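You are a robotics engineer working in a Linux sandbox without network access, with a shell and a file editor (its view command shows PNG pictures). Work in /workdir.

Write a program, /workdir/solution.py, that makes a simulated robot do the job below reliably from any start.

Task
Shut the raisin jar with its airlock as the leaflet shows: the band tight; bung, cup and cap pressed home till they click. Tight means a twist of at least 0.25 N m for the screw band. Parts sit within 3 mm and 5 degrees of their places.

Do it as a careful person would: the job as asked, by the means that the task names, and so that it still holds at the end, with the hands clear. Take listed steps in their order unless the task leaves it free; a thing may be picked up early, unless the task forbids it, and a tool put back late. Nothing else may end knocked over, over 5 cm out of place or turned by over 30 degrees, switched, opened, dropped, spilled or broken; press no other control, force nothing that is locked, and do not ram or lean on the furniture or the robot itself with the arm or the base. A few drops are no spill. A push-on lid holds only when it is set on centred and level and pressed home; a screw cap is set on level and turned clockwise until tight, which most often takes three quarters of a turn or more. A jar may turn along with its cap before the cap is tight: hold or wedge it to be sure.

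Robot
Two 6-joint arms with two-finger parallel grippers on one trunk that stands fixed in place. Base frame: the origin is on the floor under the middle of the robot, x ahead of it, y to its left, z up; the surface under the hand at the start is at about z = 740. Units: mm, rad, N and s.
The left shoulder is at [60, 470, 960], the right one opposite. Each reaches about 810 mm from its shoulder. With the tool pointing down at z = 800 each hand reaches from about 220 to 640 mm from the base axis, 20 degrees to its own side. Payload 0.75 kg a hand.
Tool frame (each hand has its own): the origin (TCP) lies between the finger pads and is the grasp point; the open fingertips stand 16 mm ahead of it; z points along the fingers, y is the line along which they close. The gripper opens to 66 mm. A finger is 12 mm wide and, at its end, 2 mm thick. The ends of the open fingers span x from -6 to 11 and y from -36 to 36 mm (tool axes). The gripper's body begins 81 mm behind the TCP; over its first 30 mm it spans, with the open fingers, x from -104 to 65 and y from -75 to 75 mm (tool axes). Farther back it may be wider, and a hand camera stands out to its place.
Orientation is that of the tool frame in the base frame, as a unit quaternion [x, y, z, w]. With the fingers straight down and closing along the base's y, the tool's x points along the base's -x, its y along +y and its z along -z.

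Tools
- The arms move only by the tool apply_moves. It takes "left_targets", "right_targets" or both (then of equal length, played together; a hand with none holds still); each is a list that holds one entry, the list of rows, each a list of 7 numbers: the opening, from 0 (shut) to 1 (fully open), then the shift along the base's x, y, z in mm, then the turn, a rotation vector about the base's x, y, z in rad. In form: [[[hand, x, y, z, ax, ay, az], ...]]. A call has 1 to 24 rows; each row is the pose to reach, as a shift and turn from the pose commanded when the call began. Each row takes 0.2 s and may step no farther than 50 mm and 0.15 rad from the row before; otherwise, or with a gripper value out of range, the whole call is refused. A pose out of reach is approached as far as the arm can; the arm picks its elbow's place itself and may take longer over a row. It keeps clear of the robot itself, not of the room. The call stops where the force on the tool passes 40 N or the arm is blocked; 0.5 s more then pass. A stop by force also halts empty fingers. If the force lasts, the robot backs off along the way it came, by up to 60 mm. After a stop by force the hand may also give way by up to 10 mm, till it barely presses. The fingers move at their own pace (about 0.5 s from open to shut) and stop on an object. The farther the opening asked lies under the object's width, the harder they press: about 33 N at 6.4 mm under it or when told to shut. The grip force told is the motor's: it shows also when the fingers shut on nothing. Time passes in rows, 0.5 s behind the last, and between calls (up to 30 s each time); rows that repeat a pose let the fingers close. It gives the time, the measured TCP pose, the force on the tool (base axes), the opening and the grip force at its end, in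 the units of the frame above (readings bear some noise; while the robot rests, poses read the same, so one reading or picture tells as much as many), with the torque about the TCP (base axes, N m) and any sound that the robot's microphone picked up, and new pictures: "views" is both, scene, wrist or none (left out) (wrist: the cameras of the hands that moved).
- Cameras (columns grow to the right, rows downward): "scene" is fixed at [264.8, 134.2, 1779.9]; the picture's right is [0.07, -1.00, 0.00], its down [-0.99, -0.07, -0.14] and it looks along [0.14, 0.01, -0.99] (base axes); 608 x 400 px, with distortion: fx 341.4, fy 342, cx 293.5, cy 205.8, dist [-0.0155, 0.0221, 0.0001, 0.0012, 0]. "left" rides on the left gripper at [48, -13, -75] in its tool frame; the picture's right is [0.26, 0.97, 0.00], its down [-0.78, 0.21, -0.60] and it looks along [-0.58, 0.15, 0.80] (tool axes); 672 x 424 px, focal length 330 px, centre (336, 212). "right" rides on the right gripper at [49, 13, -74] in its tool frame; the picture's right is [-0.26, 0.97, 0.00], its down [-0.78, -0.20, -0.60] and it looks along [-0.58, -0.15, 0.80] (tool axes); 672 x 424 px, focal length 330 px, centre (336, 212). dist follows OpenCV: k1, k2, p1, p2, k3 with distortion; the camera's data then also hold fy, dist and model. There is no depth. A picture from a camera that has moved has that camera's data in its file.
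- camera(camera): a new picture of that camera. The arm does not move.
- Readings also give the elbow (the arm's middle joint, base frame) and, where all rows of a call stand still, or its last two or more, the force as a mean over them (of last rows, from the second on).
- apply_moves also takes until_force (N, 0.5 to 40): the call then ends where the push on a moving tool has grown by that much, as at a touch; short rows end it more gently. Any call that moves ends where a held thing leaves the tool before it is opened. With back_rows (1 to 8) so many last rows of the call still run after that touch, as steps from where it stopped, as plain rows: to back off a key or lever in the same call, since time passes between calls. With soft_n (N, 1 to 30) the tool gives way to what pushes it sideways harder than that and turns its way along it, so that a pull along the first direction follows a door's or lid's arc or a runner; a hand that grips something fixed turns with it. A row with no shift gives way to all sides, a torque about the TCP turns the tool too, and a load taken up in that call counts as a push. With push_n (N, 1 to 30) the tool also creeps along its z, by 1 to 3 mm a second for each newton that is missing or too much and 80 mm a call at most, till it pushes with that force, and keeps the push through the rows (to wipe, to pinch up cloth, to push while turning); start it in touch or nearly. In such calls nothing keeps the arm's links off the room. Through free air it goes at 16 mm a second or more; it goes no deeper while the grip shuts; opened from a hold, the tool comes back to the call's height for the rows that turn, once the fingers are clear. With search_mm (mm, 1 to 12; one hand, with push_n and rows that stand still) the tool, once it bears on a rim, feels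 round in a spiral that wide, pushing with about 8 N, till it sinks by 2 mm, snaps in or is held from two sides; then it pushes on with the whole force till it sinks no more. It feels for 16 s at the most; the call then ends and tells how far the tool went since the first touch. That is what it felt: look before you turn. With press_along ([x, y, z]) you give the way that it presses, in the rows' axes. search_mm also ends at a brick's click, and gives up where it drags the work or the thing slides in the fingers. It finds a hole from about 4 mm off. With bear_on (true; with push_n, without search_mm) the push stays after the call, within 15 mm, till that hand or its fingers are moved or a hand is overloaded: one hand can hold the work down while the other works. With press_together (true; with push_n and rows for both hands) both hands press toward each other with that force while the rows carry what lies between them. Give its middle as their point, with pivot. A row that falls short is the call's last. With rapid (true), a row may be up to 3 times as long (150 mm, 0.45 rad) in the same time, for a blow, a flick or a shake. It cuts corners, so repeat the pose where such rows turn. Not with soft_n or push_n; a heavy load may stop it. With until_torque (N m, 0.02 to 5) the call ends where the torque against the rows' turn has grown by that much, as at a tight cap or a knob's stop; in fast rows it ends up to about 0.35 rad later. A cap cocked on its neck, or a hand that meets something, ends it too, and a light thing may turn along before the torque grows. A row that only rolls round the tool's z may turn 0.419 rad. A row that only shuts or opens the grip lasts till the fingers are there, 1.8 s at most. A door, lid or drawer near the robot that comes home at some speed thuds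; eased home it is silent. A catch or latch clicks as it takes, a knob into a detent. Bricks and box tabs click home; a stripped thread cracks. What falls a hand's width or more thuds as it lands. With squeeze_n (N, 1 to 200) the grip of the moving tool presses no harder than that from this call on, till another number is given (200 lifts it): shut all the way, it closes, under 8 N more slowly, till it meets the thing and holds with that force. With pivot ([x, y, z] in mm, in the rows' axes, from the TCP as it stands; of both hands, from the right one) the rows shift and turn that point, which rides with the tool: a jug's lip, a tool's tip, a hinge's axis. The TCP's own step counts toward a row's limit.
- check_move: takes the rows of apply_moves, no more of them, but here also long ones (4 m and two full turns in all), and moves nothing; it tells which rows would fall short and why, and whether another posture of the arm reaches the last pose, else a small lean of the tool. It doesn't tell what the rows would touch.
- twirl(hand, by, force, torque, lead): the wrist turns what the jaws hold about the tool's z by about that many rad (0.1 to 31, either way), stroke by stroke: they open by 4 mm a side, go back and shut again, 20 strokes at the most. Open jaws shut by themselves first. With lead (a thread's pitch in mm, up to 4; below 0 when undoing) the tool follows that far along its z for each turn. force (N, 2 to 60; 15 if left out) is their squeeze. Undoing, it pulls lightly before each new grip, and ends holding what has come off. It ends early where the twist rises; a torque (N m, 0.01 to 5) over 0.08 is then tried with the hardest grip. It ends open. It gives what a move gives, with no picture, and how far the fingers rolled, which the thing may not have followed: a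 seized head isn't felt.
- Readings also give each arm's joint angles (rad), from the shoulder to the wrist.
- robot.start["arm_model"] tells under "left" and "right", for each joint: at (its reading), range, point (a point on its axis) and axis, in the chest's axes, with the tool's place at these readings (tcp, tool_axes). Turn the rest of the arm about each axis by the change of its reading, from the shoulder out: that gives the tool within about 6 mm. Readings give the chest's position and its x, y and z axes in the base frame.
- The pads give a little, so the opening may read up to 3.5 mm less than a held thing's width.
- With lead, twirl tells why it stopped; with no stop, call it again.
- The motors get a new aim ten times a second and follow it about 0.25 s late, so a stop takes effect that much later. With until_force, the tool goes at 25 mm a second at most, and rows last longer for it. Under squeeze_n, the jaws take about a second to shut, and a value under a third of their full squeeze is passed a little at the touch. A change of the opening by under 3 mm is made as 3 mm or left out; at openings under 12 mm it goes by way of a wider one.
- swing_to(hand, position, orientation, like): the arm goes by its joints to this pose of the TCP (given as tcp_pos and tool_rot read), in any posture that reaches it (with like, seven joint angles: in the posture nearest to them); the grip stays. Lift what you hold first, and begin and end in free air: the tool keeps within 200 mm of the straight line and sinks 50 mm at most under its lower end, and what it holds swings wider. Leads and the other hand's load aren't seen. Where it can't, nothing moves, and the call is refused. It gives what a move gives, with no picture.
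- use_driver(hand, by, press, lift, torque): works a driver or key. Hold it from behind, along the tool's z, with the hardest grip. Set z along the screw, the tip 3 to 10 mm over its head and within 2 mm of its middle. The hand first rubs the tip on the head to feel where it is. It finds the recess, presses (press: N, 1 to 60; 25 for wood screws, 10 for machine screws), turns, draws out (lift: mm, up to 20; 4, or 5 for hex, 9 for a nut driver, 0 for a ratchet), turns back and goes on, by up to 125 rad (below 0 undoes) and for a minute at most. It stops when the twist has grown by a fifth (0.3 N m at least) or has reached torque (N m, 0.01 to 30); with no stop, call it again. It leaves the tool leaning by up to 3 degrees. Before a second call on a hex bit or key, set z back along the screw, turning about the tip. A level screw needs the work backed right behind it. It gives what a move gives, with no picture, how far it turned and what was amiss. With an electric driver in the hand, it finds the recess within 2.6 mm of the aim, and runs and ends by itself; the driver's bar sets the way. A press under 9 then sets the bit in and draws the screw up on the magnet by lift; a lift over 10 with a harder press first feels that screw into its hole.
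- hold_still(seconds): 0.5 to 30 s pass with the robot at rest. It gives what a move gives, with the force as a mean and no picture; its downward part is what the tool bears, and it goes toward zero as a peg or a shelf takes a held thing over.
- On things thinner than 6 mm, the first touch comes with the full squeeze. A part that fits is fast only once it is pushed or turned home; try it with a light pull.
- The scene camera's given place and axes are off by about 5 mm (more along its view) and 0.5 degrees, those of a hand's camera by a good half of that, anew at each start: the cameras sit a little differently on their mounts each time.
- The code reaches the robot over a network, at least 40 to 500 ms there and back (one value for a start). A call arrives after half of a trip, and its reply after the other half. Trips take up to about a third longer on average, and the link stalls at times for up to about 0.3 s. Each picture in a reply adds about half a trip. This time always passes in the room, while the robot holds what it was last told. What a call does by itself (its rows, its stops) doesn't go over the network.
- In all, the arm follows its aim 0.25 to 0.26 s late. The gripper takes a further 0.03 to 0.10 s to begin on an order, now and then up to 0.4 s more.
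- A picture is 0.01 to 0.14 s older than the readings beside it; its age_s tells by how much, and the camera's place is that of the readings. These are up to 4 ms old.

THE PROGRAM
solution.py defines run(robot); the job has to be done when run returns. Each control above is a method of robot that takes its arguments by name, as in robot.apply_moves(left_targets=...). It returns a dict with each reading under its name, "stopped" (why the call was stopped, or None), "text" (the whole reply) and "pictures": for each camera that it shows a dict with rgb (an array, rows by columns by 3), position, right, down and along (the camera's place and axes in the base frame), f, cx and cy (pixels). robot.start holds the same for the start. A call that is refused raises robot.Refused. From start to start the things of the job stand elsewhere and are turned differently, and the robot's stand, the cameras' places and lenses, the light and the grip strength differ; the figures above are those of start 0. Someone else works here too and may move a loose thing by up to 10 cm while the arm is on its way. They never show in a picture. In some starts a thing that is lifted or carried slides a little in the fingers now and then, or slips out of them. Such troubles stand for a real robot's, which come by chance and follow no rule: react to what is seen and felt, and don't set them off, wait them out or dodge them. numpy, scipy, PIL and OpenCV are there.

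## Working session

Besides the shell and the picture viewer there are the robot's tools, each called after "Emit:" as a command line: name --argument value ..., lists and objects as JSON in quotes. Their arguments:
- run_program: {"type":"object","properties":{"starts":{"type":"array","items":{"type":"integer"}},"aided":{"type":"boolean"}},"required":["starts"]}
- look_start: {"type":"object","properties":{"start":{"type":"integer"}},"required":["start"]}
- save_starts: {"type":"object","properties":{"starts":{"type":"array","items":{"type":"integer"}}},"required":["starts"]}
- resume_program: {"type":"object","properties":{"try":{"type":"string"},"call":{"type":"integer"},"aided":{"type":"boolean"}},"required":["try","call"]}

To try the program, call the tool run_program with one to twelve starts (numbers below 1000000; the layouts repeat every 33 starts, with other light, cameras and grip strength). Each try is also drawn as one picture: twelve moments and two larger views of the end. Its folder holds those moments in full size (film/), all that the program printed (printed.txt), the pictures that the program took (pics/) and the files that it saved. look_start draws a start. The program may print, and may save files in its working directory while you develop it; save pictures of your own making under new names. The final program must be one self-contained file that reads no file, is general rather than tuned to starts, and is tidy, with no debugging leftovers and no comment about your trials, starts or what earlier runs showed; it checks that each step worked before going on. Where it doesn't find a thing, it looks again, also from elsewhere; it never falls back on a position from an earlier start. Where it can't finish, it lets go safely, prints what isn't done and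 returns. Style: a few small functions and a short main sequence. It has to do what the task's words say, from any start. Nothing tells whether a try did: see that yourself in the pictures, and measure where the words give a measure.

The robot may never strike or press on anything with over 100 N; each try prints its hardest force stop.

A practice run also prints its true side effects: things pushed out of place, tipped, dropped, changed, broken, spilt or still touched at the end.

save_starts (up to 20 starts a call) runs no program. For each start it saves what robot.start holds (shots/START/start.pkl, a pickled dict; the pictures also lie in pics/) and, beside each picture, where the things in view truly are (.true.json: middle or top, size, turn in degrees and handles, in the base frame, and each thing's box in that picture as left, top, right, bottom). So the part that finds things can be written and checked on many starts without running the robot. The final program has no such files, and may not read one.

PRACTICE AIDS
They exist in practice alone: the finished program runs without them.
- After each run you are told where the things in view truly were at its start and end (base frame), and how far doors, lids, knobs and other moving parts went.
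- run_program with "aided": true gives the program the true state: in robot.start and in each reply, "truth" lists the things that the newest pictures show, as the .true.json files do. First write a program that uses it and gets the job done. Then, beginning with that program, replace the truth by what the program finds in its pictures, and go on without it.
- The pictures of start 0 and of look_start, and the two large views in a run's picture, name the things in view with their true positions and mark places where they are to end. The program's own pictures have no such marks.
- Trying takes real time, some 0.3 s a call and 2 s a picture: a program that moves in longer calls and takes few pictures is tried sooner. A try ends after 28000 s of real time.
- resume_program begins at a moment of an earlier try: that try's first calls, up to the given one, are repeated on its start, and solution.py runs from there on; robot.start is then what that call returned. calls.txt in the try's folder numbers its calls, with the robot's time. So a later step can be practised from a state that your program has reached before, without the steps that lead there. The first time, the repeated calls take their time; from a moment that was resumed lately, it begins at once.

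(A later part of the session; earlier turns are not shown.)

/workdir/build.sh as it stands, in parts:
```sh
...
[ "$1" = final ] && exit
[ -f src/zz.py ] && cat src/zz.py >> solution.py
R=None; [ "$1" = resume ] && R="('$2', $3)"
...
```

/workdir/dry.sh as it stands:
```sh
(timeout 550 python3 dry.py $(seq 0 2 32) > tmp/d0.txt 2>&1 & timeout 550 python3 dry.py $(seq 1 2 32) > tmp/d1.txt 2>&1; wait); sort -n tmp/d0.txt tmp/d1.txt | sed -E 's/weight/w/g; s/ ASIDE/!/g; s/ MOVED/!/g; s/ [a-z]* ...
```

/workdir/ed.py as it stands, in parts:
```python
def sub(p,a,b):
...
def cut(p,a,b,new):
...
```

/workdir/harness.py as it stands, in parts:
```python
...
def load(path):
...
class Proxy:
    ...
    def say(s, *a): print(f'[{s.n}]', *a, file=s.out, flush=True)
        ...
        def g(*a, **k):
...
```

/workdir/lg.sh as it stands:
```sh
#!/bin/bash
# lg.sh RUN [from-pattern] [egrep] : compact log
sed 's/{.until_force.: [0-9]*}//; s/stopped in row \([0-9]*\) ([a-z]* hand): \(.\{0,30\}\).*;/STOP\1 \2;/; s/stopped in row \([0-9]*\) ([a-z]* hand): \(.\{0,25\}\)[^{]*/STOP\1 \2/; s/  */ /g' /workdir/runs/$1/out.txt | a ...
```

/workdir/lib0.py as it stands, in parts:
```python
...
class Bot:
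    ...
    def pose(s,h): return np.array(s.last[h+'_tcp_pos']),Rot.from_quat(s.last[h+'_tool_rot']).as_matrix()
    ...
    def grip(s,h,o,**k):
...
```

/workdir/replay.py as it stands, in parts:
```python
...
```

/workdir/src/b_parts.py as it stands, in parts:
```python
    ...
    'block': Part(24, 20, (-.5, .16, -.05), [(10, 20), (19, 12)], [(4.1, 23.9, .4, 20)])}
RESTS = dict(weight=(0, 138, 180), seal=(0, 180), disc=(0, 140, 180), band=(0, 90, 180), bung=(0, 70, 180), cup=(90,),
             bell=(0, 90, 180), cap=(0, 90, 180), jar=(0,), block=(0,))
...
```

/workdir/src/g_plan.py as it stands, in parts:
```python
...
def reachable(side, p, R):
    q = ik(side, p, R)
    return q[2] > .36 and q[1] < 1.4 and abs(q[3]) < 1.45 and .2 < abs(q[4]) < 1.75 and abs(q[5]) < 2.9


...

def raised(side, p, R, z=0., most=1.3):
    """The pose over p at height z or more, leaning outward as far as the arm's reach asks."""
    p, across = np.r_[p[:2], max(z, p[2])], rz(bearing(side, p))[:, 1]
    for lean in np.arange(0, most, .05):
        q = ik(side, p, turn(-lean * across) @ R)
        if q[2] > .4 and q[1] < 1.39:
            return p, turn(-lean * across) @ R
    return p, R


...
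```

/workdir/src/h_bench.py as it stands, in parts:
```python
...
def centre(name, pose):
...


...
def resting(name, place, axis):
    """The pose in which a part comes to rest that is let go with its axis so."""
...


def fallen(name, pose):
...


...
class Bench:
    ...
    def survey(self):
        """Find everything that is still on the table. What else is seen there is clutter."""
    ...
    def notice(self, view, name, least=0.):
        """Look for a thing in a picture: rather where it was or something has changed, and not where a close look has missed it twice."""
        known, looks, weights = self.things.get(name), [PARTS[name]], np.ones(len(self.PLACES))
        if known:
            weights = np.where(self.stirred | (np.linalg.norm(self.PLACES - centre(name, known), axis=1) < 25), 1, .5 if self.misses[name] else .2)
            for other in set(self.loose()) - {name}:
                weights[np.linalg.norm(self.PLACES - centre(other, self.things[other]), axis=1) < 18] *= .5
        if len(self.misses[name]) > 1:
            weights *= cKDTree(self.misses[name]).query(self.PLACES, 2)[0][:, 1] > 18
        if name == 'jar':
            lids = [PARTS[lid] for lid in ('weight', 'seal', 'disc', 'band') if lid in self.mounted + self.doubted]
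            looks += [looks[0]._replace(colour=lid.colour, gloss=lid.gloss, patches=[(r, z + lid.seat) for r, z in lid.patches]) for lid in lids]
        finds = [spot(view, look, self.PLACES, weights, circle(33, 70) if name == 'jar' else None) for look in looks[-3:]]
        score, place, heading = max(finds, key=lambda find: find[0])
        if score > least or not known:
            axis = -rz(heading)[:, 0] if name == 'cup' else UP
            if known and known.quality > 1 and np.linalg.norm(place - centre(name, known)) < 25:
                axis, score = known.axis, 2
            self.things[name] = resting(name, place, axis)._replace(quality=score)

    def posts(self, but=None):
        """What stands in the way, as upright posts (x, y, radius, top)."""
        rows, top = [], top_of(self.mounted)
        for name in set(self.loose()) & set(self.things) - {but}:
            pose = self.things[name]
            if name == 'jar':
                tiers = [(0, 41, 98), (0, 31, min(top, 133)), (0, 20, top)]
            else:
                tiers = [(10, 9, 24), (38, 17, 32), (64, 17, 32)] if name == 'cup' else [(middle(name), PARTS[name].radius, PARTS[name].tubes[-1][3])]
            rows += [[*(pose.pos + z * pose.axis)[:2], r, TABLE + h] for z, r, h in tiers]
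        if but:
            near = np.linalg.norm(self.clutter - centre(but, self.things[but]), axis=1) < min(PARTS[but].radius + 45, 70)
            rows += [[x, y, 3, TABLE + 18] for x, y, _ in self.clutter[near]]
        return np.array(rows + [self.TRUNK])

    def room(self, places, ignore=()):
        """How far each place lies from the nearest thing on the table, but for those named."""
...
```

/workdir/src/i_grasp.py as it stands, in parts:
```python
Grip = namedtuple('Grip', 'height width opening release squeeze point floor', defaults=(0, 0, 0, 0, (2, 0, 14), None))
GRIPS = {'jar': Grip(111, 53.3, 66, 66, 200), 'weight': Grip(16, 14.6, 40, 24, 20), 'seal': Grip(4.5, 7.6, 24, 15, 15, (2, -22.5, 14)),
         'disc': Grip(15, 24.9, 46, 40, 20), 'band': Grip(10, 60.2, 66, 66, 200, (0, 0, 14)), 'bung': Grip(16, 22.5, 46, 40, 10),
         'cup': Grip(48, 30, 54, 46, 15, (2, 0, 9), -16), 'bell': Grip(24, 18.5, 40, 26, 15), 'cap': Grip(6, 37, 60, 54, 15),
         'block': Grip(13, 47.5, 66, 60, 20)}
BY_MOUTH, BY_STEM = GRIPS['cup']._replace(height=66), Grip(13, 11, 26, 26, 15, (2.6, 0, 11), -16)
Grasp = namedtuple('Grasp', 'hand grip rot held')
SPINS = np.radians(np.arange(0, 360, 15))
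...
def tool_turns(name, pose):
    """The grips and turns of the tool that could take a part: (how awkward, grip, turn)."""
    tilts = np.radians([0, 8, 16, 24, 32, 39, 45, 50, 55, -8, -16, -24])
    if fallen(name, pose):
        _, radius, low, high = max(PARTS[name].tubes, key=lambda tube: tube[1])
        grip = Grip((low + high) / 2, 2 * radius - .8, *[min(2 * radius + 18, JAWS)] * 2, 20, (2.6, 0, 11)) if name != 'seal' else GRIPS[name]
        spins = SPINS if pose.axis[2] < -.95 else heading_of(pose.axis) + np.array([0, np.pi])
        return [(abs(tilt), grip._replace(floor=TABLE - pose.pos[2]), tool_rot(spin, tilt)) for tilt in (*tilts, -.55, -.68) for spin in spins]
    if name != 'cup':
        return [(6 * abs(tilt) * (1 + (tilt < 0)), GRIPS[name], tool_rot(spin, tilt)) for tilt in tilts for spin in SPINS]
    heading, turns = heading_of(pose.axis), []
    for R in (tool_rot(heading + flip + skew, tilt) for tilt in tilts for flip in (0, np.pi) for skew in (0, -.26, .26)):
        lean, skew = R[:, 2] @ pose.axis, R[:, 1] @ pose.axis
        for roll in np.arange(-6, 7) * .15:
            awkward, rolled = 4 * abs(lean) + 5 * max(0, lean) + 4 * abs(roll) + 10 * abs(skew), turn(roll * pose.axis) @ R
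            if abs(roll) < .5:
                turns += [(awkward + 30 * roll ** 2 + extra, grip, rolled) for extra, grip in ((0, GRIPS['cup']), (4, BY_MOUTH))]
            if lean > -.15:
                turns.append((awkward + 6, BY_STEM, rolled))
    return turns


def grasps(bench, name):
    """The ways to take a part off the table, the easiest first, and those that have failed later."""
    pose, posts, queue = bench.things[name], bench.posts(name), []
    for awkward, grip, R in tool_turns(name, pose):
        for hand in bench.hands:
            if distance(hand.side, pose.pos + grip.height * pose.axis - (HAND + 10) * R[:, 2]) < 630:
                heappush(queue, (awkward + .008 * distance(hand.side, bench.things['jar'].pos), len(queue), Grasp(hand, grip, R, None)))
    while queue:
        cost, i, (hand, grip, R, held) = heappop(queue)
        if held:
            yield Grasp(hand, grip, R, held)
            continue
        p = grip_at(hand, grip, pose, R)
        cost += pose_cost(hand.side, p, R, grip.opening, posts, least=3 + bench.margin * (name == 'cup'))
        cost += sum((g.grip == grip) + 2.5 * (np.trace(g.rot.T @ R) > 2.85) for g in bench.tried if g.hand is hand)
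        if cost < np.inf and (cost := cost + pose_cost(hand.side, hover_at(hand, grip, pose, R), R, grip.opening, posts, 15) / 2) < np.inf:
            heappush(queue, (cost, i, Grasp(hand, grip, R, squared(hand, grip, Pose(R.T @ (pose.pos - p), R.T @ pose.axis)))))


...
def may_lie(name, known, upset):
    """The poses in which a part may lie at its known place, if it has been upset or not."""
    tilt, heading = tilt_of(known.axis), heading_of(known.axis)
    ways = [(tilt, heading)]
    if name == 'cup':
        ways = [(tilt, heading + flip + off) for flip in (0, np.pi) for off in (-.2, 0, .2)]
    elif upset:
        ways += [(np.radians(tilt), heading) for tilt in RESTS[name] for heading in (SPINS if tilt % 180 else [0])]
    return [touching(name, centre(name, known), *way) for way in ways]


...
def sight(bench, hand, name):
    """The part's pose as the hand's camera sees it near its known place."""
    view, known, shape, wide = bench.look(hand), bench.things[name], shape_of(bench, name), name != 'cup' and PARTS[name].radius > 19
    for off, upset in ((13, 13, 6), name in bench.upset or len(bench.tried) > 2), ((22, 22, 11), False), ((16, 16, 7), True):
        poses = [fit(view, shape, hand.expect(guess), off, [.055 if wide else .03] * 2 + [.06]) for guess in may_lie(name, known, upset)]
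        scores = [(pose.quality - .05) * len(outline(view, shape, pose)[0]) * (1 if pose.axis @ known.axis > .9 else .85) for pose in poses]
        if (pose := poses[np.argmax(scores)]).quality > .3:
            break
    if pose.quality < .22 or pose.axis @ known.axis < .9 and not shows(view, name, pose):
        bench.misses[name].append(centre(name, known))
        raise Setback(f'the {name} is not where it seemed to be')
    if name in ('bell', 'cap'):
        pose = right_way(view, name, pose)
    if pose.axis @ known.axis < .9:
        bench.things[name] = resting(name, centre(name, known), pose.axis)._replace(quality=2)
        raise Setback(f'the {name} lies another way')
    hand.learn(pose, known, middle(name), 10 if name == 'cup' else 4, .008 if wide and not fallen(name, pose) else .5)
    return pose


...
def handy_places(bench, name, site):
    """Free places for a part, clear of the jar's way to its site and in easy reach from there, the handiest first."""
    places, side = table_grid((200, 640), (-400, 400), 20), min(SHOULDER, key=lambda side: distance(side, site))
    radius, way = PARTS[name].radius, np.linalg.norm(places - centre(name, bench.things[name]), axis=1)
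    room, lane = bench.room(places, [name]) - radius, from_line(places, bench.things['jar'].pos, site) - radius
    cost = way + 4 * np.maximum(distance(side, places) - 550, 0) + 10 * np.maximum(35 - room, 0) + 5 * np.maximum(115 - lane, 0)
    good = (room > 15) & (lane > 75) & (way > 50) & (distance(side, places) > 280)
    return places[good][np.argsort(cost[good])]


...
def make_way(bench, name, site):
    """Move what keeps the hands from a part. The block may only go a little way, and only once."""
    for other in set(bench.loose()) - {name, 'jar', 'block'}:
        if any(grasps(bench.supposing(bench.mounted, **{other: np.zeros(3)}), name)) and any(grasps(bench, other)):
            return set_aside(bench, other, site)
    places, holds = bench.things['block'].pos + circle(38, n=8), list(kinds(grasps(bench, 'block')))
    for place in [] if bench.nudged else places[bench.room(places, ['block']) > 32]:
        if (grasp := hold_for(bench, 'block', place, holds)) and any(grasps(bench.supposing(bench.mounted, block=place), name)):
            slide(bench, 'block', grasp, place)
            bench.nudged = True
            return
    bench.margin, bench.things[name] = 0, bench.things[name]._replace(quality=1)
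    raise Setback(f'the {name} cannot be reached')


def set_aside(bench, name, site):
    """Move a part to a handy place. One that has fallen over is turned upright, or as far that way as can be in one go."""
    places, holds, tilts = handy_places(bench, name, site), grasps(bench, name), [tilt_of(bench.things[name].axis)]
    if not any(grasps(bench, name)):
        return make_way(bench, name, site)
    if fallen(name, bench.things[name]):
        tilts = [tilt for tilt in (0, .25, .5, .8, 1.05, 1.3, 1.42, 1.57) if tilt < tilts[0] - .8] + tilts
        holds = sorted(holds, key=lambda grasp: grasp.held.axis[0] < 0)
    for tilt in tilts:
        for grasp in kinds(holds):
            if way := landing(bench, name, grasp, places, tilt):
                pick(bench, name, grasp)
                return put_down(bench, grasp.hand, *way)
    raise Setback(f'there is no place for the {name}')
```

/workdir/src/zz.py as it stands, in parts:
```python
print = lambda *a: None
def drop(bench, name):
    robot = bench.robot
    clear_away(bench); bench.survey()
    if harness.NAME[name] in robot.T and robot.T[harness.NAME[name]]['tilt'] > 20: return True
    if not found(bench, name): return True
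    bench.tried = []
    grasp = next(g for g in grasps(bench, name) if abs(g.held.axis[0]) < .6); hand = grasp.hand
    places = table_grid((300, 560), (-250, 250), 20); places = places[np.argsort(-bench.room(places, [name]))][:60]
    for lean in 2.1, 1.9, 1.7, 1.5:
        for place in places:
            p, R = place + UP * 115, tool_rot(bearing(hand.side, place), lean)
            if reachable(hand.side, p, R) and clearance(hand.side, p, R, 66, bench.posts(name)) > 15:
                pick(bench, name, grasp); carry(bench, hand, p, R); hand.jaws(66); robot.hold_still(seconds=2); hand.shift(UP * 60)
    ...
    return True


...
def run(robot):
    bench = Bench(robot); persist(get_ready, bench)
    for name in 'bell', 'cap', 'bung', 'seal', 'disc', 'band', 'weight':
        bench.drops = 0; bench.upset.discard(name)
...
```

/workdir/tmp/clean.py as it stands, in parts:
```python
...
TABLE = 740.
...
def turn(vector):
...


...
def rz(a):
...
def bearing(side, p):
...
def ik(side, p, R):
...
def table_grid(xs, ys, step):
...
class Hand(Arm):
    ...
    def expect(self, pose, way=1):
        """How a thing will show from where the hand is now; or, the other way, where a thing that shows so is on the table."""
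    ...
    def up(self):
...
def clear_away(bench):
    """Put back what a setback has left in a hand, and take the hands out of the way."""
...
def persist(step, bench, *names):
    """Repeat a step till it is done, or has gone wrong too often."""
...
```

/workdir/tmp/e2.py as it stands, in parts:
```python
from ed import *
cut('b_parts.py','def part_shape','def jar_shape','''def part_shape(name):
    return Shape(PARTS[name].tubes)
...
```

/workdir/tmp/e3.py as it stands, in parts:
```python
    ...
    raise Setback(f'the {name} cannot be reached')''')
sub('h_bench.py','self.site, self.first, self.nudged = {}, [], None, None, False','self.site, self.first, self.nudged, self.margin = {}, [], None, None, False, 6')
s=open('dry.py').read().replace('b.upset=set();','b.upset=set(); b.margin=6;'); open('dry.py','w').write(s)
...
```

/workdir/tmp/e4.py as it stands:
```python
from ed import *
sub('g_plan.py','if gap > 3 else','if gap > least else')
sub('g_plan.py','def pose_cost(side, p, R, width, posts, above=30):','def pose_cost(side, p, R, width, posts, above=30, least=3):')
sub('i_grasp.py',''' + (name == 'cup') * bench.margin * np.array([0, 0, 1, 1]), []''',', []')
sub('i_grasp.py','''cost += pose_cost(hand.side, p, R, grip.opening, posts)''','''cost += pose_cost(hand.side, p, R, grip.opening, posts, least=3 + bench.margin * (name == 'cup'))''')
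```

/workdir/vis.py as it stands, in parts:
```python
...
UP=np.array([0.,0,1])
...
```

```bash
cd /workdir; for s in 9 20 21; do echo == $s; grep -E "DROP|RIGHT|RESULT|STATE|PICK|SETBACK" runs/033_start$s/out.txt | sed -E 's/ q \[[^]]*\]//; s/ yz.*//; s/ yaw-?[0-9]+//; s/SETBACK/!/; s/STATE [a-z]* /S /; s/ known \[ *([0-9]+)\.? +(-?[0-9]+)\.? +740\.\]/ k\1,\2/' | cut -c1-75 | tr '\n' '|' ; echo; done
```

```text
== 9
[4] DROP bell|[5] PICK bell 24 right tilt 0|[28] RIGHT bell <bell 452,177 z738-761 tilt90>|[29] S <bell 452,177 z738-761 tilt90> k449,192 0|[29] PICK bell 24 left tilt 0|[33] ! the bell lies another way|[36] S <bell 452,177 z738-761 tilt90> k449,192 90|[36] ! the bell cannot be reached|[37] S <bell 452,177 z738-761 tilt90> k449,192 0|[37] PICK bell 24 left tilt 0|[42] ! the bell is not where it seemed to be|[46] S <bell 452,177 z738-761 tilt90> k449,192 0|[46] PICK bell 24 left tilt 0|[50] ! the bell lies another way|[53] S <bell 452,177 z738-761 tilt90> k449,192 90|[53] ! the bell cannot be reached|[54] S <bell 452,177 z738-761 tilt90> k449,192 0|[54] PICK bell 24 left tilt 8|[58] ! the bell lies another way|[61] S <bell 452,177 z738-761 tilt90> k449,192 90|[61] ! the bell cannot be reached|[62] S <bell 452,177 z738-761 tilt90> k449,192 0|[62] PICK bell 24 left tilt 0|[66] ! the bell lies another way|[69] RESULT bell False <bell 452,177 z738-761 tilt90>|[69] DROP cap|[70] PICK cap 6 right tilt 8|[75] ! the cap is not where it seemed to be|    robot.say('DROP', name); persist(drop, bench, name); bench.tried = []|
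== 20
[4] DROP bell|[5] PICK bell 24 right tilt 0|[30] RIGHT bell <bell 414,-70 z736-764 tilt89>|[31] S <bell 414,-70 z736-764 tilt89> k407,-75 0|[31] PICK bell 24 right tilt 8|[35] ! the bell lies another way|[39] S <bell 414,-70 z736-764 tilt89> k407,-75 90|[39] PICK bell 14.95 right tilt 24|[44] ! the bell lies another way|[48] S <bell 414,-70 z736-764 tilt89> k407,-75 90|[48] PICK bell 14.95 right tilt 16|[78] S <bell 279,-34 z736-764 tilt89> k275,-45 90|[78] PICK bell 14.95 left tilt 0|[111] S <bell 280,126 z736-764 tilt89> k281,117 90|[111] PICK bell 14.95 left tilt 0|[142] S <bell 279,190 z736-764 tilt90> k278,177 90|[142] PICK bell 14.95 left tilt 0|[170] S <bell 280,129 z736-764 tilt89> k269,123 90|[170] PICK bell 14.95 left tilt 16|[197] S <bell 276,185 z736-764 tilt89> k272,174 90|[197] PICK bell 14.95 left tilt 8|[228] S <bell 282,126 z736-764 tilt89> k278,120 90|[228] PICK bell 14.95 right tilt 24|[255] S <bell 281,173 z740-770 tilt0> k275,165 0|[255] PICK bell 24 left tilt 0|[271] RESULT bell True <bell 281,175 z740-770 tilt0>|[271] DROP cap|[272] PICK cap 6 right tilt 0|[299] PICK cap 6 right tilt 0|[319] RIGHT cap <cap 361,-177 z740-752 tilt180>|[324] S <cap 361,-177 z740-752 tilt180> k359,-183 0|[324] PICK cap 6 right tilt 0|[328] ! the cap lies another way|[331] S <cap 361,-177 z740-752 tilt180> k359,-183 180|[331] PICK cap 6.050000000000001 right tilt 50|[349] ! the arm fell short|[368] S <cap 359,-172 z740-752 tilt180> k356,-177 180|[368] PICK cap 6.050000000000001 right tilt 50|[385] ! the arm fell short|[389] ! the arm fell short|[393] ! the arm fell short|[397] ! the arm fell short|    clear_away(bench); bench.survey(); robot.say('RESULT', name, ok, robot.|
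== 21
[4] DROP bell|[5] PICK bell 24 right tilt 8|[29] RIGHT bell <bell 482,50 z738-761 tilt90>|[30] S <bell 482,50 z738-761 tilt90> k488,57 0|[30] PICK bell 24 right tilt 32|[35] ! the bell lies another way|[39] S <bell 482,50 z738-761 tilt90> k488,57 90|[39] PICK bell 14.95 right tilt 39|[68] S <bell 402,-68 z740-770 tilt0> k410,-63 0|[68] PICK bell 24 right tilt 0|[87] RESULT bell True <bell 401,-67 z740-770 tilt0>|[87] DROP cap|[88] PICK cap 6 right tilt 0|[112] PICK cap 6 left tilt 0|[130] RIGHT cap <cap 471,16 z740-752 tilt0>|[135] S <cap 471,16 z740-752 tilt0> k479,21 0|[135] PICK cap 6 right tilt 24|[153] RESULT cap True <cap 470,16 z740-752 tilt0>|[153] DROP bung|[154] PICK bung 16 right tilt 0|[178] RIGHT bung <bung 462,141 z740-759 tilt180>|[179] S <bung 462,141 z740-759 tilt180> k467,147 0|[179] PICK bung 16 left tilt 0|[183] ! the bung lies another way|[186] S <bung 462,141 z740-759 tilt180> k467,147 180|[186] PICK bung 15.0 left tilt 16|[201] ! the fingers missed the bung|[205] S <bung 461,142 z740-759 tilt180> k464,147 180|[205] PICK bung 15.0 left tilt 16|[217] ! the fingers missed the bung|[220] S <bung 461,144 z740-759 tilt180> k467,150 180|[220] PICK bung 15.0 left tilt 45|[235] ! the fingers missed the bung|[239] S <bung 465,143 z740-759 tilt180> k470,150 180|[239] PICK bung 15.0 left tilt 24|[251] ! the fingers missed the bung|[254] S <bung 466,143 z740-759 tilt180> k473,147 180|[254] PICK bung 15.0 left tilt 39|[268] ! the fingers missed the bung|[272] S <bung 466,142 z740-759 tilt180> k473,147 180|[272] PICK bung 15.0 left tilt 39|[286] ! the fingers missed the bung|[290] S <bung 466,143 z740-759 tilt180> k470,150 180|[290] PICK bung 15.0 left tilt 16|[304] ! the fingers missed the bung|[308] RESULT bung False <bung 466,143 z740-759 tilt180>|[308]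 DROP seal|[309] PICK seal 4.5 right tilt 0|[333] RIGHT seal <seal 462,148 z740-750 tilt180>|[334] S <seal 462,148 z740-750 tilt180> k470,153 0|[358] PICK seal 4.5 left tilt 0|[363] ! the seal is not where it seemed to be|[367] S <seal 462,148 z740-750 tilt180> k470,153 0|[367] PICK seal 4.5 left tilt 0|[371] ! the seal lies another way|[374] S <seal 462,148 z740-750 tilt180> k470,153 180|[374] PICK seal 4.5 left tilt 39|[389] ! the fingers met something by the seal|[393] S <seal 462,148 z740-750 tilt180> k470,153 180|[393] PICK seal 4.5 left tilt 39|[417] ! the seal slipped out of the fingers|[424] S <seal 317,-3 z740-749 tilt180> k323,3 0|[424] PICK seal 4.5 right tilt 0|[429] ! the seal lies another way|[433] S <seal 317,-3 z740-749 tilt180> k323,3 180|[433] PICK seal 4.5 left tilt 50|[453] ! the seal slipped out of the fingers|[458] S <seal 235,-36 z740-749 tilt180> k242,-30 0|[458] PICK seal 4.5 right tilt 0|[463] ! the seal lies another way|[467] S <seal 235,-36 z740-749 tilt180> k242,-30 180|[467] PICK seal 4.5 right tilt 50|[482] ! the fingers missed the seal|[486] RESULT seal False <seal 234,-38 z739-758 tilt173>|[486] DROP disc|[487] PICK disc 15 left tilt 16|[511] PICK disc 15 right tilt 8|[531] RIGHT disc <disc 530,79 z740-761 tilt0>|[536] S <disc 530,79 z740-761 tilt0> k458,132 0|[536] PICK disc 15 left tilt 0|[551] RESULT disc True <disc 530,79 z740-761 tilt0>|[551] DROP band|[552] PICK band 10 right tilt 0|[577] PICK band 10 right tilt 0|[582] ! the band lies another way|[586] PICK band 8.85 right tilt 8|[606] RIGHT band <band 334,-74 z740-761 tilt0>|[611] S <band 334,-74 z740-761 tilt0> k437,102 0|[611] PICK band 10 left tilt 0|[615] ! the band lies another way|[618] S <band 334,-74 z740-761 tilt0> k437,102 180|[618] PICK band 8.85 right tilt 50|[623] ! the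 band is not where it seemed to be|[627] S <band 334,-74 z740-761 tilt0> k437,102 180|[627] PICK band 8.85 right tilt 50|[657] S <band 334,-74 z740-761 tilt0> k338,18 90|[657] PICK band 8.85 left tilt 50|[690] S <band 334,-74 z740-761 tilt0> k341,-126 0|[690] PICK band 10 right tilt 0|[710] RESULT band True <band 334,-74 z740-761 tilt0>|[710] DROP weight|[711] PICK weight 16 right tilt 8|[734] PICK weight 16 right tilt 8|[739] ! the weight lies another way|[743] PICK weight 5.45 right tilt 16|[763] RIGHT weight <weight 396,-215 z740-763 tilt0>|[768] S <weight 396,-215 z740-763 tilt0> k395,51 0|[768] PICK weight 16 right tilt 16|[787] RESULT weight True <weight 396,-215 z740-763 tilt0>|
```

```bash
cd /workdir; cat > st.sh <<'E'
grep -E "DROP|RIGHT|RESULT|STATE|PICK|SETBACK" runs/$1/out.txt | sed -E 's/ q \[[^]]*\]//; s/ yz.*//; s/ yaw-?[0-9]+//; s/ SETBACK the/!/; s/STATE [a-z]* <[a-z]* /S /; s/ z7[0-9]*-[0-9]*//; s/ known \[ *([0-9]+)\.?[0-9]* +(-?[0-9]+)\.?[0-9]* +740\. *\]/ k\1,\2/; s/PICK [a-z]* [0-9.]* (.)[a-z]* tilt /P\1/; s/^\[([0-9]*)\]/\1/' | cut -c1-45 | tr '\n' '|' ; echo
E
bash st.sh 033_start13; grep -c . runs/033_start21/out.txt; sed -n '/^\[331\]/,/^\[352\]/p' runs/033_start20/out.txt | cut -c1-200 | tail -8; python3 tp.py 033_start20 346 349 | cut -c1-330
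```

```text
4 DROP bell|5 Pl0|28 RIGHT bell <bell 576,231 tilt90>|29 S 576,231 tilt90> k581,234 0|29 Pl0|34! bell lies another way|38 S 576,231 tilt90> k581,234 90|38 Pl8|43! bell lies another way|47 S 576,231 tilt90> k581,234 90|47 Pl24|76 S 507,225 tilt0> k515,228 0|76 Pl0|91 RESULT bell True <bell 506,226 tilt0>|91 DROP cap|92 Pr16|119 Pl0|137 RIGHT cap <cap 298,-117 tilt180>|142 S 298,-117 tilt180> k302,-111 0|142 Pr0|147! cap lies another way|151 S 298,-117 tilt180> k302,-111 180|151 Pr39|183 S 237,-21 tilt90> k245,-18 90|183 Pl0|212 S 388,134 tilt90> k401,138 90|212 Pl45|229! arm fell short|248 S 408,113 tilt0> k413,117 90|248 Pl50|254! cap is not where it seemed to be|259 S 453,54 tilt0> k458,57 0|259 Pl32|276 RESULT cap True <cap 451,54 tilt0>|276 DROP bung|277 Pl0|303 RIGHT bung <bung 548,19 tilt62>|304 S 548,19 tilt62> k557,18 0|304 Pl24|309! bung lies another way|313 S 548,19 tilt62> k557,18 70|313 Pl24|330! fingers missed the bung|335 S 549,18 tilt62> k557,15 70|335! bung cannot be reached|336 S 549,18 tilt62> k557,18 0|336 Pl24|341! bung lies another way|345 S 549,18 tilt62> k557,15 70|345! bung cannot be reached|346 S 549,18 tilt62> k557,18 0|346 Pl45|350! bung lies another way|353 S 549,18 tilt62> k557,18 70|353! bung cannot be reached|354 S 549,18 tilt62> k557,18 0|354 Pl24|370 RESULT bung True <bung 550,17 tilt62>|370 DROP seal|371 Pl0|395 Pl0|415 RIGHT seal <seal 384,150 z863-935 tilt94>|420 S 450,348 tilt14> k461,354 0|420 Pl0|424! seal is not where it seemed to be|427 S 450,348 tilt14> k461,354 0|427 Pl0|431! seal is not where it seemed to be|434 S 450,348 tilt14> k467,390 0|458 Pl0|462! seal is not where it seemed to be|465 S 450,348 tilt14> k482,384 0|489 SETBACK no grasp|490 S 450,348 tilt14> k482,384 0|514 SETBACK no grasp|515 S 450,348 tilt14> k482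,384 0|539 SETBACK no grasp|540 S 450,348 tilt14> k482,384 0|564 SETBACK no grasp|565 S 450,348 tilt14> k482,384 0|589 SETBACK no grasp|590 RESULT seal False <seal 450,348 tilt14>|590 DROP disc|591 Pl0|617 Pl16|636 RIGHT disc <disc 583,89 tilt0>|641 S 583,89 tilt0> k590,90 0|641 Pl24|660 RESULT disc True <disc 581,91 tilt0>|660 DROP band|661 Pr0|686 RIGHT band <band 338,187 tilt180>|687 S 338,187 tilt180> k344,192 0|687 Pl0|691! band is not where it seemed to be|694 S 338,187 tilt180> k344,192 0|694 Pl0|698! band lies another way|701 S 338,187 tilt180> k344,192 180|701 Pl50|733 S 328,138 tilt90> k350,147 90|733 Pl39|751! fingers met something by the band|755 S 328,138 tilt90> k350,135 90|755 Pl39|771! arm fell short|777 S 328,138 tilt90> k350,135 90|777 Pl39|796! fingers met something by the band|800 S 328,138 tilt90> k350,135 90|800 Pl39|818! fingers met something by the band|822 S 328,138 tilt90> k350,135 90|822 Pl39|840! fingers met something by the band|844 S 328,138 tilt90> k350,135 90|844 Pl39|862! fingers met something by the band|866 RESULT band False <band 328,138 tilt90>|866 DROP weight|867 Pl8|892 RIGHT weight <weight 446,178 tilt92>|893 S 446,178 tilt92> k461,177 0|893 Pl0|897! weight lies another way|900 S 446,178 tilt92> k458,180 138|900 Pl50|917! arm fell short|921! arm fell short|925! arm fell short|929! arm fell short|    clear_away(bench); bench.survey(); robot.|
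1259
  File "solution.py", line 126, in shift
    self.follow([(self.aim[0] + by, self.aim[1])], step)
    ~~~~~~~~~~~^^^^^^^^^^^^^^^^^^^^^^^^^^^^^^^^^^^^^^^^^
  File "solution.py", line 123, in follow
    raise Setback(why.split(';')[0])
<run_path>.Setback: the arm fell short

[397] END <weight 345,147 z740-763 yaw76 tilt0> <seal 362,-104 z740-749 yaw19 tilt0> <disc 524,90 z740-761 yaw-152 tilt0> <band 461,-174 z740-761 yaw-84 tilt0> <bung 461,212 z740-759 yaw3 tilt0> <bell
346 camera right
347 apply_moves right t 884.4 [361.1, -187.5, 753.4] F [-3.4, -2.8, 3.8] w 38.0 q [0.747, 0.557, 0.0, 2.393, -0.024, -0.634, -0.017] (1, [0.0, 0.0, 0.0, 0.0, 0.0, 0.0, 0.0]) {'squeeze_n': 20}  
348 apply_moves right t 886.0 [364.3, -183.6, 793.4] F [3.2, 2.7, -5.4] w 38.0 q [0.749, 0.403, 0.0, 2.4, -0.03, -0.482, -0.007] (4, [0.0, 0.79, 0.89, 44.98, 0.0, 0.0, 0.0]) {}  
349 apply_moves right t 887.8 [358.7, -182.4, 910.5] F [-0.6, -0.5, -4.2] w 38.0 q [0.764, -0.005, 0.0, 2.356, -0.126, -0.012, 0.11] (24, [0.0, -72.82, 113.19, 36.32, -0.02, 1.69, -1.23]) {}  
```

```bash
cd /workdir; W=170 ./lg.sh 033_start13 "^\\\\[733" "." | head -28 | grep -v survey; python3 replay.py 033_start13:738,741,763 033_start21:380,400,412 3 200
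```

```text
awk: cmd. line:1: /^\\[733/{f=1} f
awk: cmd. line:1:  ^ unterminated regexp
Traceback (most recent call last):
  File "/workdir/replay.py", line 11, in <module>
    im=crop(fs[0].v(),[outline(f.v(),f.shape,f.pose)[0] for f in fs],size,2,'',1); im=cv2.resize(im,(400,400),interpolation=cv2.INTER_AREA)
            ~~^^^
IndexError: list index out of range
```

```bash
cd /workdir; cat > rg.sh <<'E'
# rg.sh RUN a b [egrep] : log lines of calls a..b
awk -F'[][]' -v a=$2 -v b=$3 '$2>=a && $2<=b' runs/$1/out.txt | grep -E "${4:-.}" | sed 's/  */ /g' | cut -c1-${W:-150}
E
bash rg.sh 033_start13 733 751 | grep -v survey; bash rg.sh 033_start21 393 417 | grep -v survey
```

```text
[733] STATE band <band 328,138 z728-814 yaw90 tilt90> known [350. 147. 740.] 90
[733] SET_ASIDE band
[733] PICK band 8.85 left q [-1.12, 0.73, 1.87, 1.28, 0.63, 0.92] tilt 39 yz 0 skew 0
[737] settle err [ 1.1 -0.7 1. ] 0.4deg
[738] fit band r13 [349.5 147.3 772. ] d [-12.2 -4.6 -0.5] ax [-1.0, -0.04, -0.02] q0.44 <band 328,138 z728-814 yaw90 tilt90>
[738] fit band r13 [358.8 153.6 740.4] d [ 7.1 2.2 -1.8] ax [-1.7 -0.3] q0.13 <band 328,138 z728-814 yaw90 tilt90>
[738] fit band r13 [329.1 146.5 771.6] d [-11.6 -4.2 -0.6] ax [1.0, 0.05, 0.03] q0.35 <band 328,138 z728-814 yaw90 tilt90>
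[738] fit band r13 [333.5 143.8 769. ] d [-7.7 -4.2 -3.2] ax [0.97, 0.25, 0.09] q0.15 <band 328,138 z728-814 yaw90 tilt90>
[738] fit band r13 [346.7 122.7 772.6] d [ 4.3 -22.8 0.4] ax [0.81, 0.59, 0.02] q0.14 <band 328,138 z728-814 yaw90 tilt90>
[738] fit band r13 [344.7 143.6 770.6] d [ 0.6 0.2 -1.6] ax [0.67, 0.74, 0.01] q0.14 <band 328,138 z728-814 yaw90 tilt90>
[738] fit band r13 [346.6 142.2 772.6] d [0.2 0.3 0.3] ax [0.45, 0.89, 0.0] q0.12 <band 328,138 z728-814 yaw90 tilt90>
[738] fit band r13 [360.1 130.7 772.5] d [ 11.1 -10.3 0.2] ax [0.2, 0.98, 0.01] q0.15 <band 328,138 z728-814 yaw90 tilt90>
[738] fit band r13 [358.4 134.1 773.7] d [ 6.7 -6.6 1.4] ax [-0.04, 1.0, -0.04] q0.29 <band 328,138 z728-814 yaw90 tilt90>
[738] fit band r13 [360.8 139.3 771.8] d [ 6.4 -2. -0.6] ax [-0.28, 0.96, -0.02] q0.15 <band 328,138 z728-814 yaw90 tilt90>
[738] fit band r13 [363.5 133.5 772.7] d [ 6.6 -9. 0.3] ax [-0.55, 0.83, -0.04] q0.13 <band 328,138 z728-814 yaw90 tilt90>
[738] fit band r13 [364.3 137.8 771.6] d [ 5.3 -6.4 -0.9] ax [-0.74, 0.68, 0.0] q0.14 <band 328,138 z728-814 yaw90 tilt90>
[738] fit band r13 [360.8 146.9 772.9] d [0.2 0.4 0.4] ax [-0.9, 0.44, -0.02] q0.16 <band 328,138 z728-814 yaw90 tilt90>
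[738] fit band r13 [353.5 144.5 771.4] d [-8. -4.5 -1.2] ax [-0.99, 0.14, -0.05] q0.13 <band 328,138 z728-814 yaw90 tilt90>
[738] fit band r13 [349.5 147.3 772. ] d [-12.2 -4.6 -0.5] ax [-1.0, -0.04, -0.02] q0.44 <band 328,138 z728-814 yaw90 tilt90>
[738] fit band r13 [347.8 150.1 770.2] d [-13.4 -4.4 -2.3] ax [-0.97, -0.25, -0.01] q0.15 <band 328,138 z728-814 yaw90 tilt90>
[738] fit band r13 [360.2 156.3 772. ] d [ 0.2 -0.7 -0.6] ax [-0.85, -0.52, -0.02] q0.15 <band 328,138 z728-814 yaw90 tilt90>
[738] fit band r13 [345.9 155.3 772.1] d [-12.4 -3.7 -0.4] ax [-0.7, -0.72, -0.02] q0.14 <band 328,138 z728-814 yaw90 tilt90>
[738] fit band r13 [362.9 145.7 772.6] d [ 6.9 -14.9 0.1] ax [-0.45, -0.89, -0.01] q0.14 <band 328,138 z728-814 yaw90 tilt90>
[738] fit band r13 [365.1 151.3 774. ] d [ 11.7 -10.2 1.6] ax [-0.21, -0.98, -0.02] q0.14 <band 328,138 z728-814 yaw90 tilt90>
[738] fit band r13 [361.1 159.7 771.4] d [10.5 -2.1 -1. ] ax [0.04, -1.0, 0.01] q0.29 <band 328,138 z728-814 yaw90 tilt90>
[738] fit band r13 [355. 164.4 771.5] d [ 7.1 3.1 -0.8] ax [0.31, -0.95, 0.05] q0.15 <band 328,138 z728-814 yaw90 tilt90>
[738] fit band r13 [349.7 166.3 770. ] d [ 4.2 6.3 -2.4] ax [0.57, -0.82, 0.01] q0.14 <band 328,138 z728-814 yaw90 tilt90>
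[738] fit band r13 [342.9 158. 772.1] d [-0.5 -0.3 -0.2] ax [0.75, -0.66, 0.01] q0.12 <band 328,138 z728-814 yaw90 tilt90>
[738] fit band r13 [341.6 151.7 770.1] d [-0.2 -4.3 -2.1] ax [0.9, -0.44, 0.04] q0.15 <band 328,138 z728-814 yaw90 tilt90>
[738] fit band r13 [332. 146. 767.] d [-8.9 -7.5 -5.2] ax [1.0, -0.09, 0.04] q0.14 <band 328,138 z728-814 yaw90 tilt90>
[738] fit band r13 [351.1 151.2 763.2] d [-0.2 -0.1 0.2] ax [0.01, 0.0, -1.0] q0.12 <band 328,138 z728-814 yaw90 tilt90>
[738] LEARN sight post [-9.1 -2.7 0.5 -0. 0.7] bias [ 0.4 0.2 -0.5 -0.7 1.7 -1.4] [-7. -4.2 -0.9]
[740] settle err [-2.9 -8.5 27.9] 1.9deg
[741] fit band r4 [349.5 147. 772.8] d [ 0. -0.3 0.8] ax [-1.0, -0.04, -0.02] q0.53 <band 328,138 z728-814 yaw90 tilt90>
[743] settle err [-1.8 -9.3 29.8] 2.8deg
[744] fit band r4 [349.5 146.9 773. ] d [-0. -0.1 0.1] ax [-1.0, -0.04, -0.02] q0.51 <band 328,138 z728-814 yaw90 tilt90>
[746] settle err [-1.5 -7. 29.1] 2.7deg
[747] fit band r4 [349.5 146.8 772.6] d [ 0. -0.1 -0.4] ax [-1.0, -0.04, -0.02] q0.52 <band 328,138 z728-814 yaw90 tilt90>
[749] ADV reach_for by [ 18.2 8.6 -49.5] left 52.8 at [312.8 141.4 826.9]
[751] ADV reach_for by [ 17.9 8.5 -45.9] left 50.5 at [312.3 142.8 826.9]
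[751] SETBACK the fingers met something by the band
[393] STATE seal <seal 462,148 z740-750 yaw64 tilt180> known [470. 153. 740.] 180
[393] SET_ASIDE seal
[393] PICK seal 4.5 left q [-0.92, 1.2, 0.92, 0.72, 1.23, 1.11] tilt 39 yz 0 skew 0
[397] settle err [-0.5 0.1 -1. ] 0.3deg
[398] fit seal r13 [463.9 143.4 753.1] d [-1.6 -0. 1. ] ax [0.01, 0.01, -1.0] q0.34 <seal 462,148 z740-750 yaw64 tilt180>
[398] fit seal r13 [463. 142.9 740.1] d [-2.6 -0.5 -2.6] ax [-1.1 0.5] q0.41 <seal 462,148 z740-750 yaw64 tilt180>
[398] fit seal r13 [463.9 143.4 753.1] d [-1.6 -0. 1. ] ax [0.01, 0.01, -1.0] q0.34 <seal 462,148 z740-750 yaw64 tilt180>
[398] LEARN sight post [-1.3 -0. 0.7 -0.1 0.9] bias [-0.3 -0.1 -0.5 0.7 -0.3 0.6] [-8.1 -3.8 -0.9]
[399] settle err [ 0.4 -0.3 1.3] 0.2deg
[400] fit seal r4 [463.9 142.8 752.6] d [ 0. -0.7 -0.4] ax [0.01, 0.02, -1.0] q0.38 <seal 462,148 z740-750 yaw64 tilt180>
[406] ADV reach_for by [ 11.4 12.7 -21.7] left 3.1 at [473.9 122.8 758.5]
[410] ADV reach_for by [1.2 1.4 0.6] left 2.2 at [473.1 123.7 757.8]
[411] fit seal r1.5 [462.1 144.8 752.5] d [-1.8 2. -0.1] ax [0.01, 0.02, -1.0] q0.41 <seal 461,150 z740-749 yaw65 tilt180>
[412] jaws/shut_on t935.6 [472.6 124.3 757.7] aim [476.8 119.8 769.2] F [-2.5, 3.1, 2.2] T [0.0, -0.05, 0.01] w8.1 q5 -1.12 {'squeeze_n': 15} 
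[412] held [ 2.4 -22.5 9.5] [-36.1 0. 44.5] 8.1
[417] settle err [ 0.1 -0.3 1.3] 0.9deg
[417] SETBACK the seal slipped out of the fingers
```

```bash
cd /workdir; python3 - <<'E'
import harness,re
T=harness.load('runs/033_start13/tape.pkl')
for c in (739,740,748,229,771,917):
    n,k,r=T[c]; s='left' if 'left_targets' in k else 'right'
    print(c,n,r['stopped'],r[s+'_tcp_pos'],r[s+'_joint angles'],r[s+'_force'],'|',[l for l in r['text'].splitlines() if not re.match(r'(left|right|chest|time)',l) and 'truth' not in l][:3].__repr__()[:300])
E
python3 tp.py 033_start21 413 417 | cut -c1-150
```

```text
739 apply_moves None [322.7, 149.6, 824.4] [1.18, 0.393, 0.0, 2.086, -1.101, 0.744, -1.025] [-0.9, -0.2, 5.1] | []
740 apply_moves None [311.9, 137.5, 826.4] [1.216, 0.391, 0.0, 2.082, -1.112, 0.744, -0.981] [0.0, 1.6, 1.1] | []
748 apply_moves None [313.4, 138.9, 828.2] [1.208, 0.382, 0.0, 2.087, -1.11, 0.735, -0.976] [0.1, -1.1, 3.0] | []
229 apply_moves None [386.4, 142.2, 858.2] [0.787, 0.258, 0.0, 2.169, -0.178, -0.005, 0.162] [0.6, 1.4, -5.8] | []
771 apply_moves None [316.6, 128.5, 826.8] [1.208, 0.408, 0.0, 2.04, -1.075, 0.742, -0.979] [0.0, -2.5, 2.8] | []
917 apply_moves None [426.5, 141.9, 904.8] [0.435, 0.496, 0.0, 1.609, -2.225, -1.131, 3.051] [-9.0, 4.2, 0.5] | []
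413 apply_moves left t 937.5 [471.6, 125.5, 792.1] F [4.4, -5.7, -4.2] w 3.5 q [0.935, 0.962, 0.0, 1.089, -0.716, 1.325, -1.166] (4, [0.0, -0.46, 0.1,
414 apply_moves left t 942.3 [335.9, 26.0, 868.2] F [4.7, -7.2, -3.0] w 3.5 q [1.03, 0.391, 0.0, 1.843, -0.141, 0.284, -0.342] (21, [0.0, -140.57, -99
415 swing_to left t 943.6 [354.2, -33.6, 939.6] F [2.5, -4.4, -3.2] w 3.5 q [1.031, 0.389, 0.0, 1.85, -0.14, -0.208, -0.333] None {}  
416 apply_moves left t 946.2 [304.5, 33.1, 813.7] F [1.3, -0.5, 2.0] w 3.5 q [1.059, 0.487, 0.0, 2.124, -0.003, -0.361, -0.01] (10, [0.0, -50.03, 67.3
417 apply_moves left t 948.0 [305.3, 30.4, 804.0] F [-0.3, -1.6, 3.3] w 3.5 q [1.061, 0.524, 0.0, 2.115, -0.003, -0.401, -0.028] (6, [0.0, 2.87, -1.25
```

```bash
cd /workdir; cat > tmp/e5.py <<'E'
from ed import *
sub('g_plan.py','abs(q[3]) < 1.45 and .2 < abs(q[4]) < 1.75 and abs(q[5]) < 2.9','abs(q[3]) < 1.45 and abs(q[4]) < 1.75 and (q[4] > .2 or q[4] * np.cos(q[3]) < -.3) and abs(q[5]) < 2.9')
cut('g_plan.py','def raised','            return p, turn','''def raised(side, p, R, z=0., most=1.3):
    """The pose over p at height z or more, leaning outward as far as the arm's reach asks, or a wrist that is bent up."""
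    bent_up, across, p = ik(side, p, R)[4] < 0, rz(bearing(side, p))[:, 1], np.r_[p[:2], max(z, p[2])]
    for lean in np.arange(0, most, .05):
        q = ik(side, p, turn(-lean * across) @ R)
        if q[2] > .4 and q[1] < 1.39 and (not bent_up or q[4] * np.cos(q[3]) < -.2):
''')
sub('b_parts.py','weight=(0, 138, 180)','weight=(0, 90, 138, 180)')
sub('b_parts.py','bung=(0, 70, 180)','bung=(0, 62, 180)')
sub('i_grasp.py','''BY_MOUTH, BY_STEM =''','''BY_RIM = {**GRIPS, 'weight': Grip(5.5, 40.8, 60, 60, 20), 'seal': GRIPS['seal']._replace(width=5.3), 'disc': Grip(7.6, 53, 66, 66, 20),
          'bell': GRIPS['bell']._replace(height=15)}
BY_MOUTH, BY_STEM =''')
cut('i_grasp.py','''        _, radius, low, high = max(''','''        spins = SPINS''','''        grip = BY_RIM[name]._replace(release=BY_RIM[name].opening, floor=TABLE - pose.pos[2])
''')
sub('i_grasp.py','(abs(tilt), grip._replace(floor=TABLE - pose.pos[2]), tool_rot','(abs(tilt), grip, tool_rot')
sub('i_grasp.py',"10 if name == 'cup' else 4, .008","10 if name == 'cup' or fallen(name, pose) else 4, .008")
sub('i_grasp.py','''    bench.margin, bench.things[name] = 0, bench.things[name]._replace(quality=1)
''','''    if name == 'cup':
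        bench.margin, bench.things[name] = 0, bench.things[name]._replace(quality=1)
''')
sub('i_grasp.py','''        bench.misses[name].append(centre(name, known))
''','''        bench.misses[name].append(centre(name, known))
        bench.things[name] = known._replace(quality=1)
''')
sub('i_grasp.py','''        bench.things[name] = resting(name, centre(name, known), pose.axis)._replace(quality=2)
''','''        pose = hand.expect(pose, -1)
        bench.things[name] = resting(name, centre(name, pose), pose.axis)._replace(quality=2)
''')
cut('h_bench.py','''        if score > least or not known:''','''    def posts(''','''        if known and known.quality > 1 and np.linalg.norm(place - centre(name, known)) < 28:
            return
        if score > least or not known:
            self.things[name] = resting(name, place, -rz(heading)[:, 0] if name == 'cup' else UP)._replace(quality=min(score, 1))

''')
sub('i_grasp.py','''        cost += sum((g.grip == grip) + 2.5 * (np.trace(g.rot.T @ R) > 2.85) for g in bench.tried if g.hand is hand)
''','''        failures = sum(np.trace(g.rot.T @ R) > 2.85 for g in bench.tried if g.hand is hand)
        cost += sum(g.grip == grip for g in bench.tried if g.hand is hand) + (np.inf if failures > 1 and fallen(name, pose) else 2.5 * failures)
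''')
sub('i_grasp.py','''    good = (room > 15)''','''    if fallen(name, bench.things[name]):
        cost += 10 * np.maximum(70 - room, 0) + 5 * np.maximum(400 - places[:, 0], 0)
    good = (room > 15)''')
s=open('src/zz.py').read()
s=s.replace("grasp = next(g for g in grasps(bench, name) if abs(g.held.axis[0]) < .6); hand = grasp.hand","grasp = next((g for g in grasps(bench, name) if abs(g.held.axis[0]) < .6), None)\n    if not grasp or fallen(name, bench.things[name]): return True\n    hand = grasp.hand")
s=s.replace("clear_away(bench); bench.survey(); robot.say('RESULT'","persist(clear_away, bench); bench.survey(); robot.say('RESULT'")
s=s.replace("for name in 'bell', 'cap', 'bung', 'seal', 'disc', 'band', 'weight':","bench.survey(); order = ['bell', 'cap', 'bung', 'seal', 'disc', 'band', 'weight']; k = int(robot.T['raisin jar']['centre'][0]) % 7\n    for name in (order * 2)[k:k + 5]:")
s=s.replace("table_grid((300, 560), (-250, 250), 20); places = places[np.argsort(-bench.room(places, [name]))]","table_grid((300, 520), (-200, 150), 20); places = places[np.argsort(-bench.room(places, [name]))]").replace("UP * 115","UP * 100")
open('src/zz.py','w').write(s)
E
python3 tmp/e5.py; grep -n "NAME *=" vis.py | cut -c1-200; ./build.sh dev; bash dry.sh > tmp/dry9.txt; diff <(sed 's/ [0-9]*s$//' tmp/dry8.txt) <(sed 's/ [0-9]*s$//' tmp/dry9.txt) | cut -c1-220
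```

```text
17:NAME={'weight':'stoneware weight','seal':'jar seal','disc':'lid disc','band':'screw band','bung':'bored bung','bell':'airlock bell','cap':'vent cap','block':'airlock block','cup':'airlock cup','jar
7c7
< 6 disc:l32 band:r0! cup:r33/h48r24s15>74
---
> 6 disc:l32 band:r0! cup:r35/h13r-32! cup:l9/h48r9>90
10c10
< 9 cup:l8/h48>82
---
> 9 cup:l16/h48>74
```

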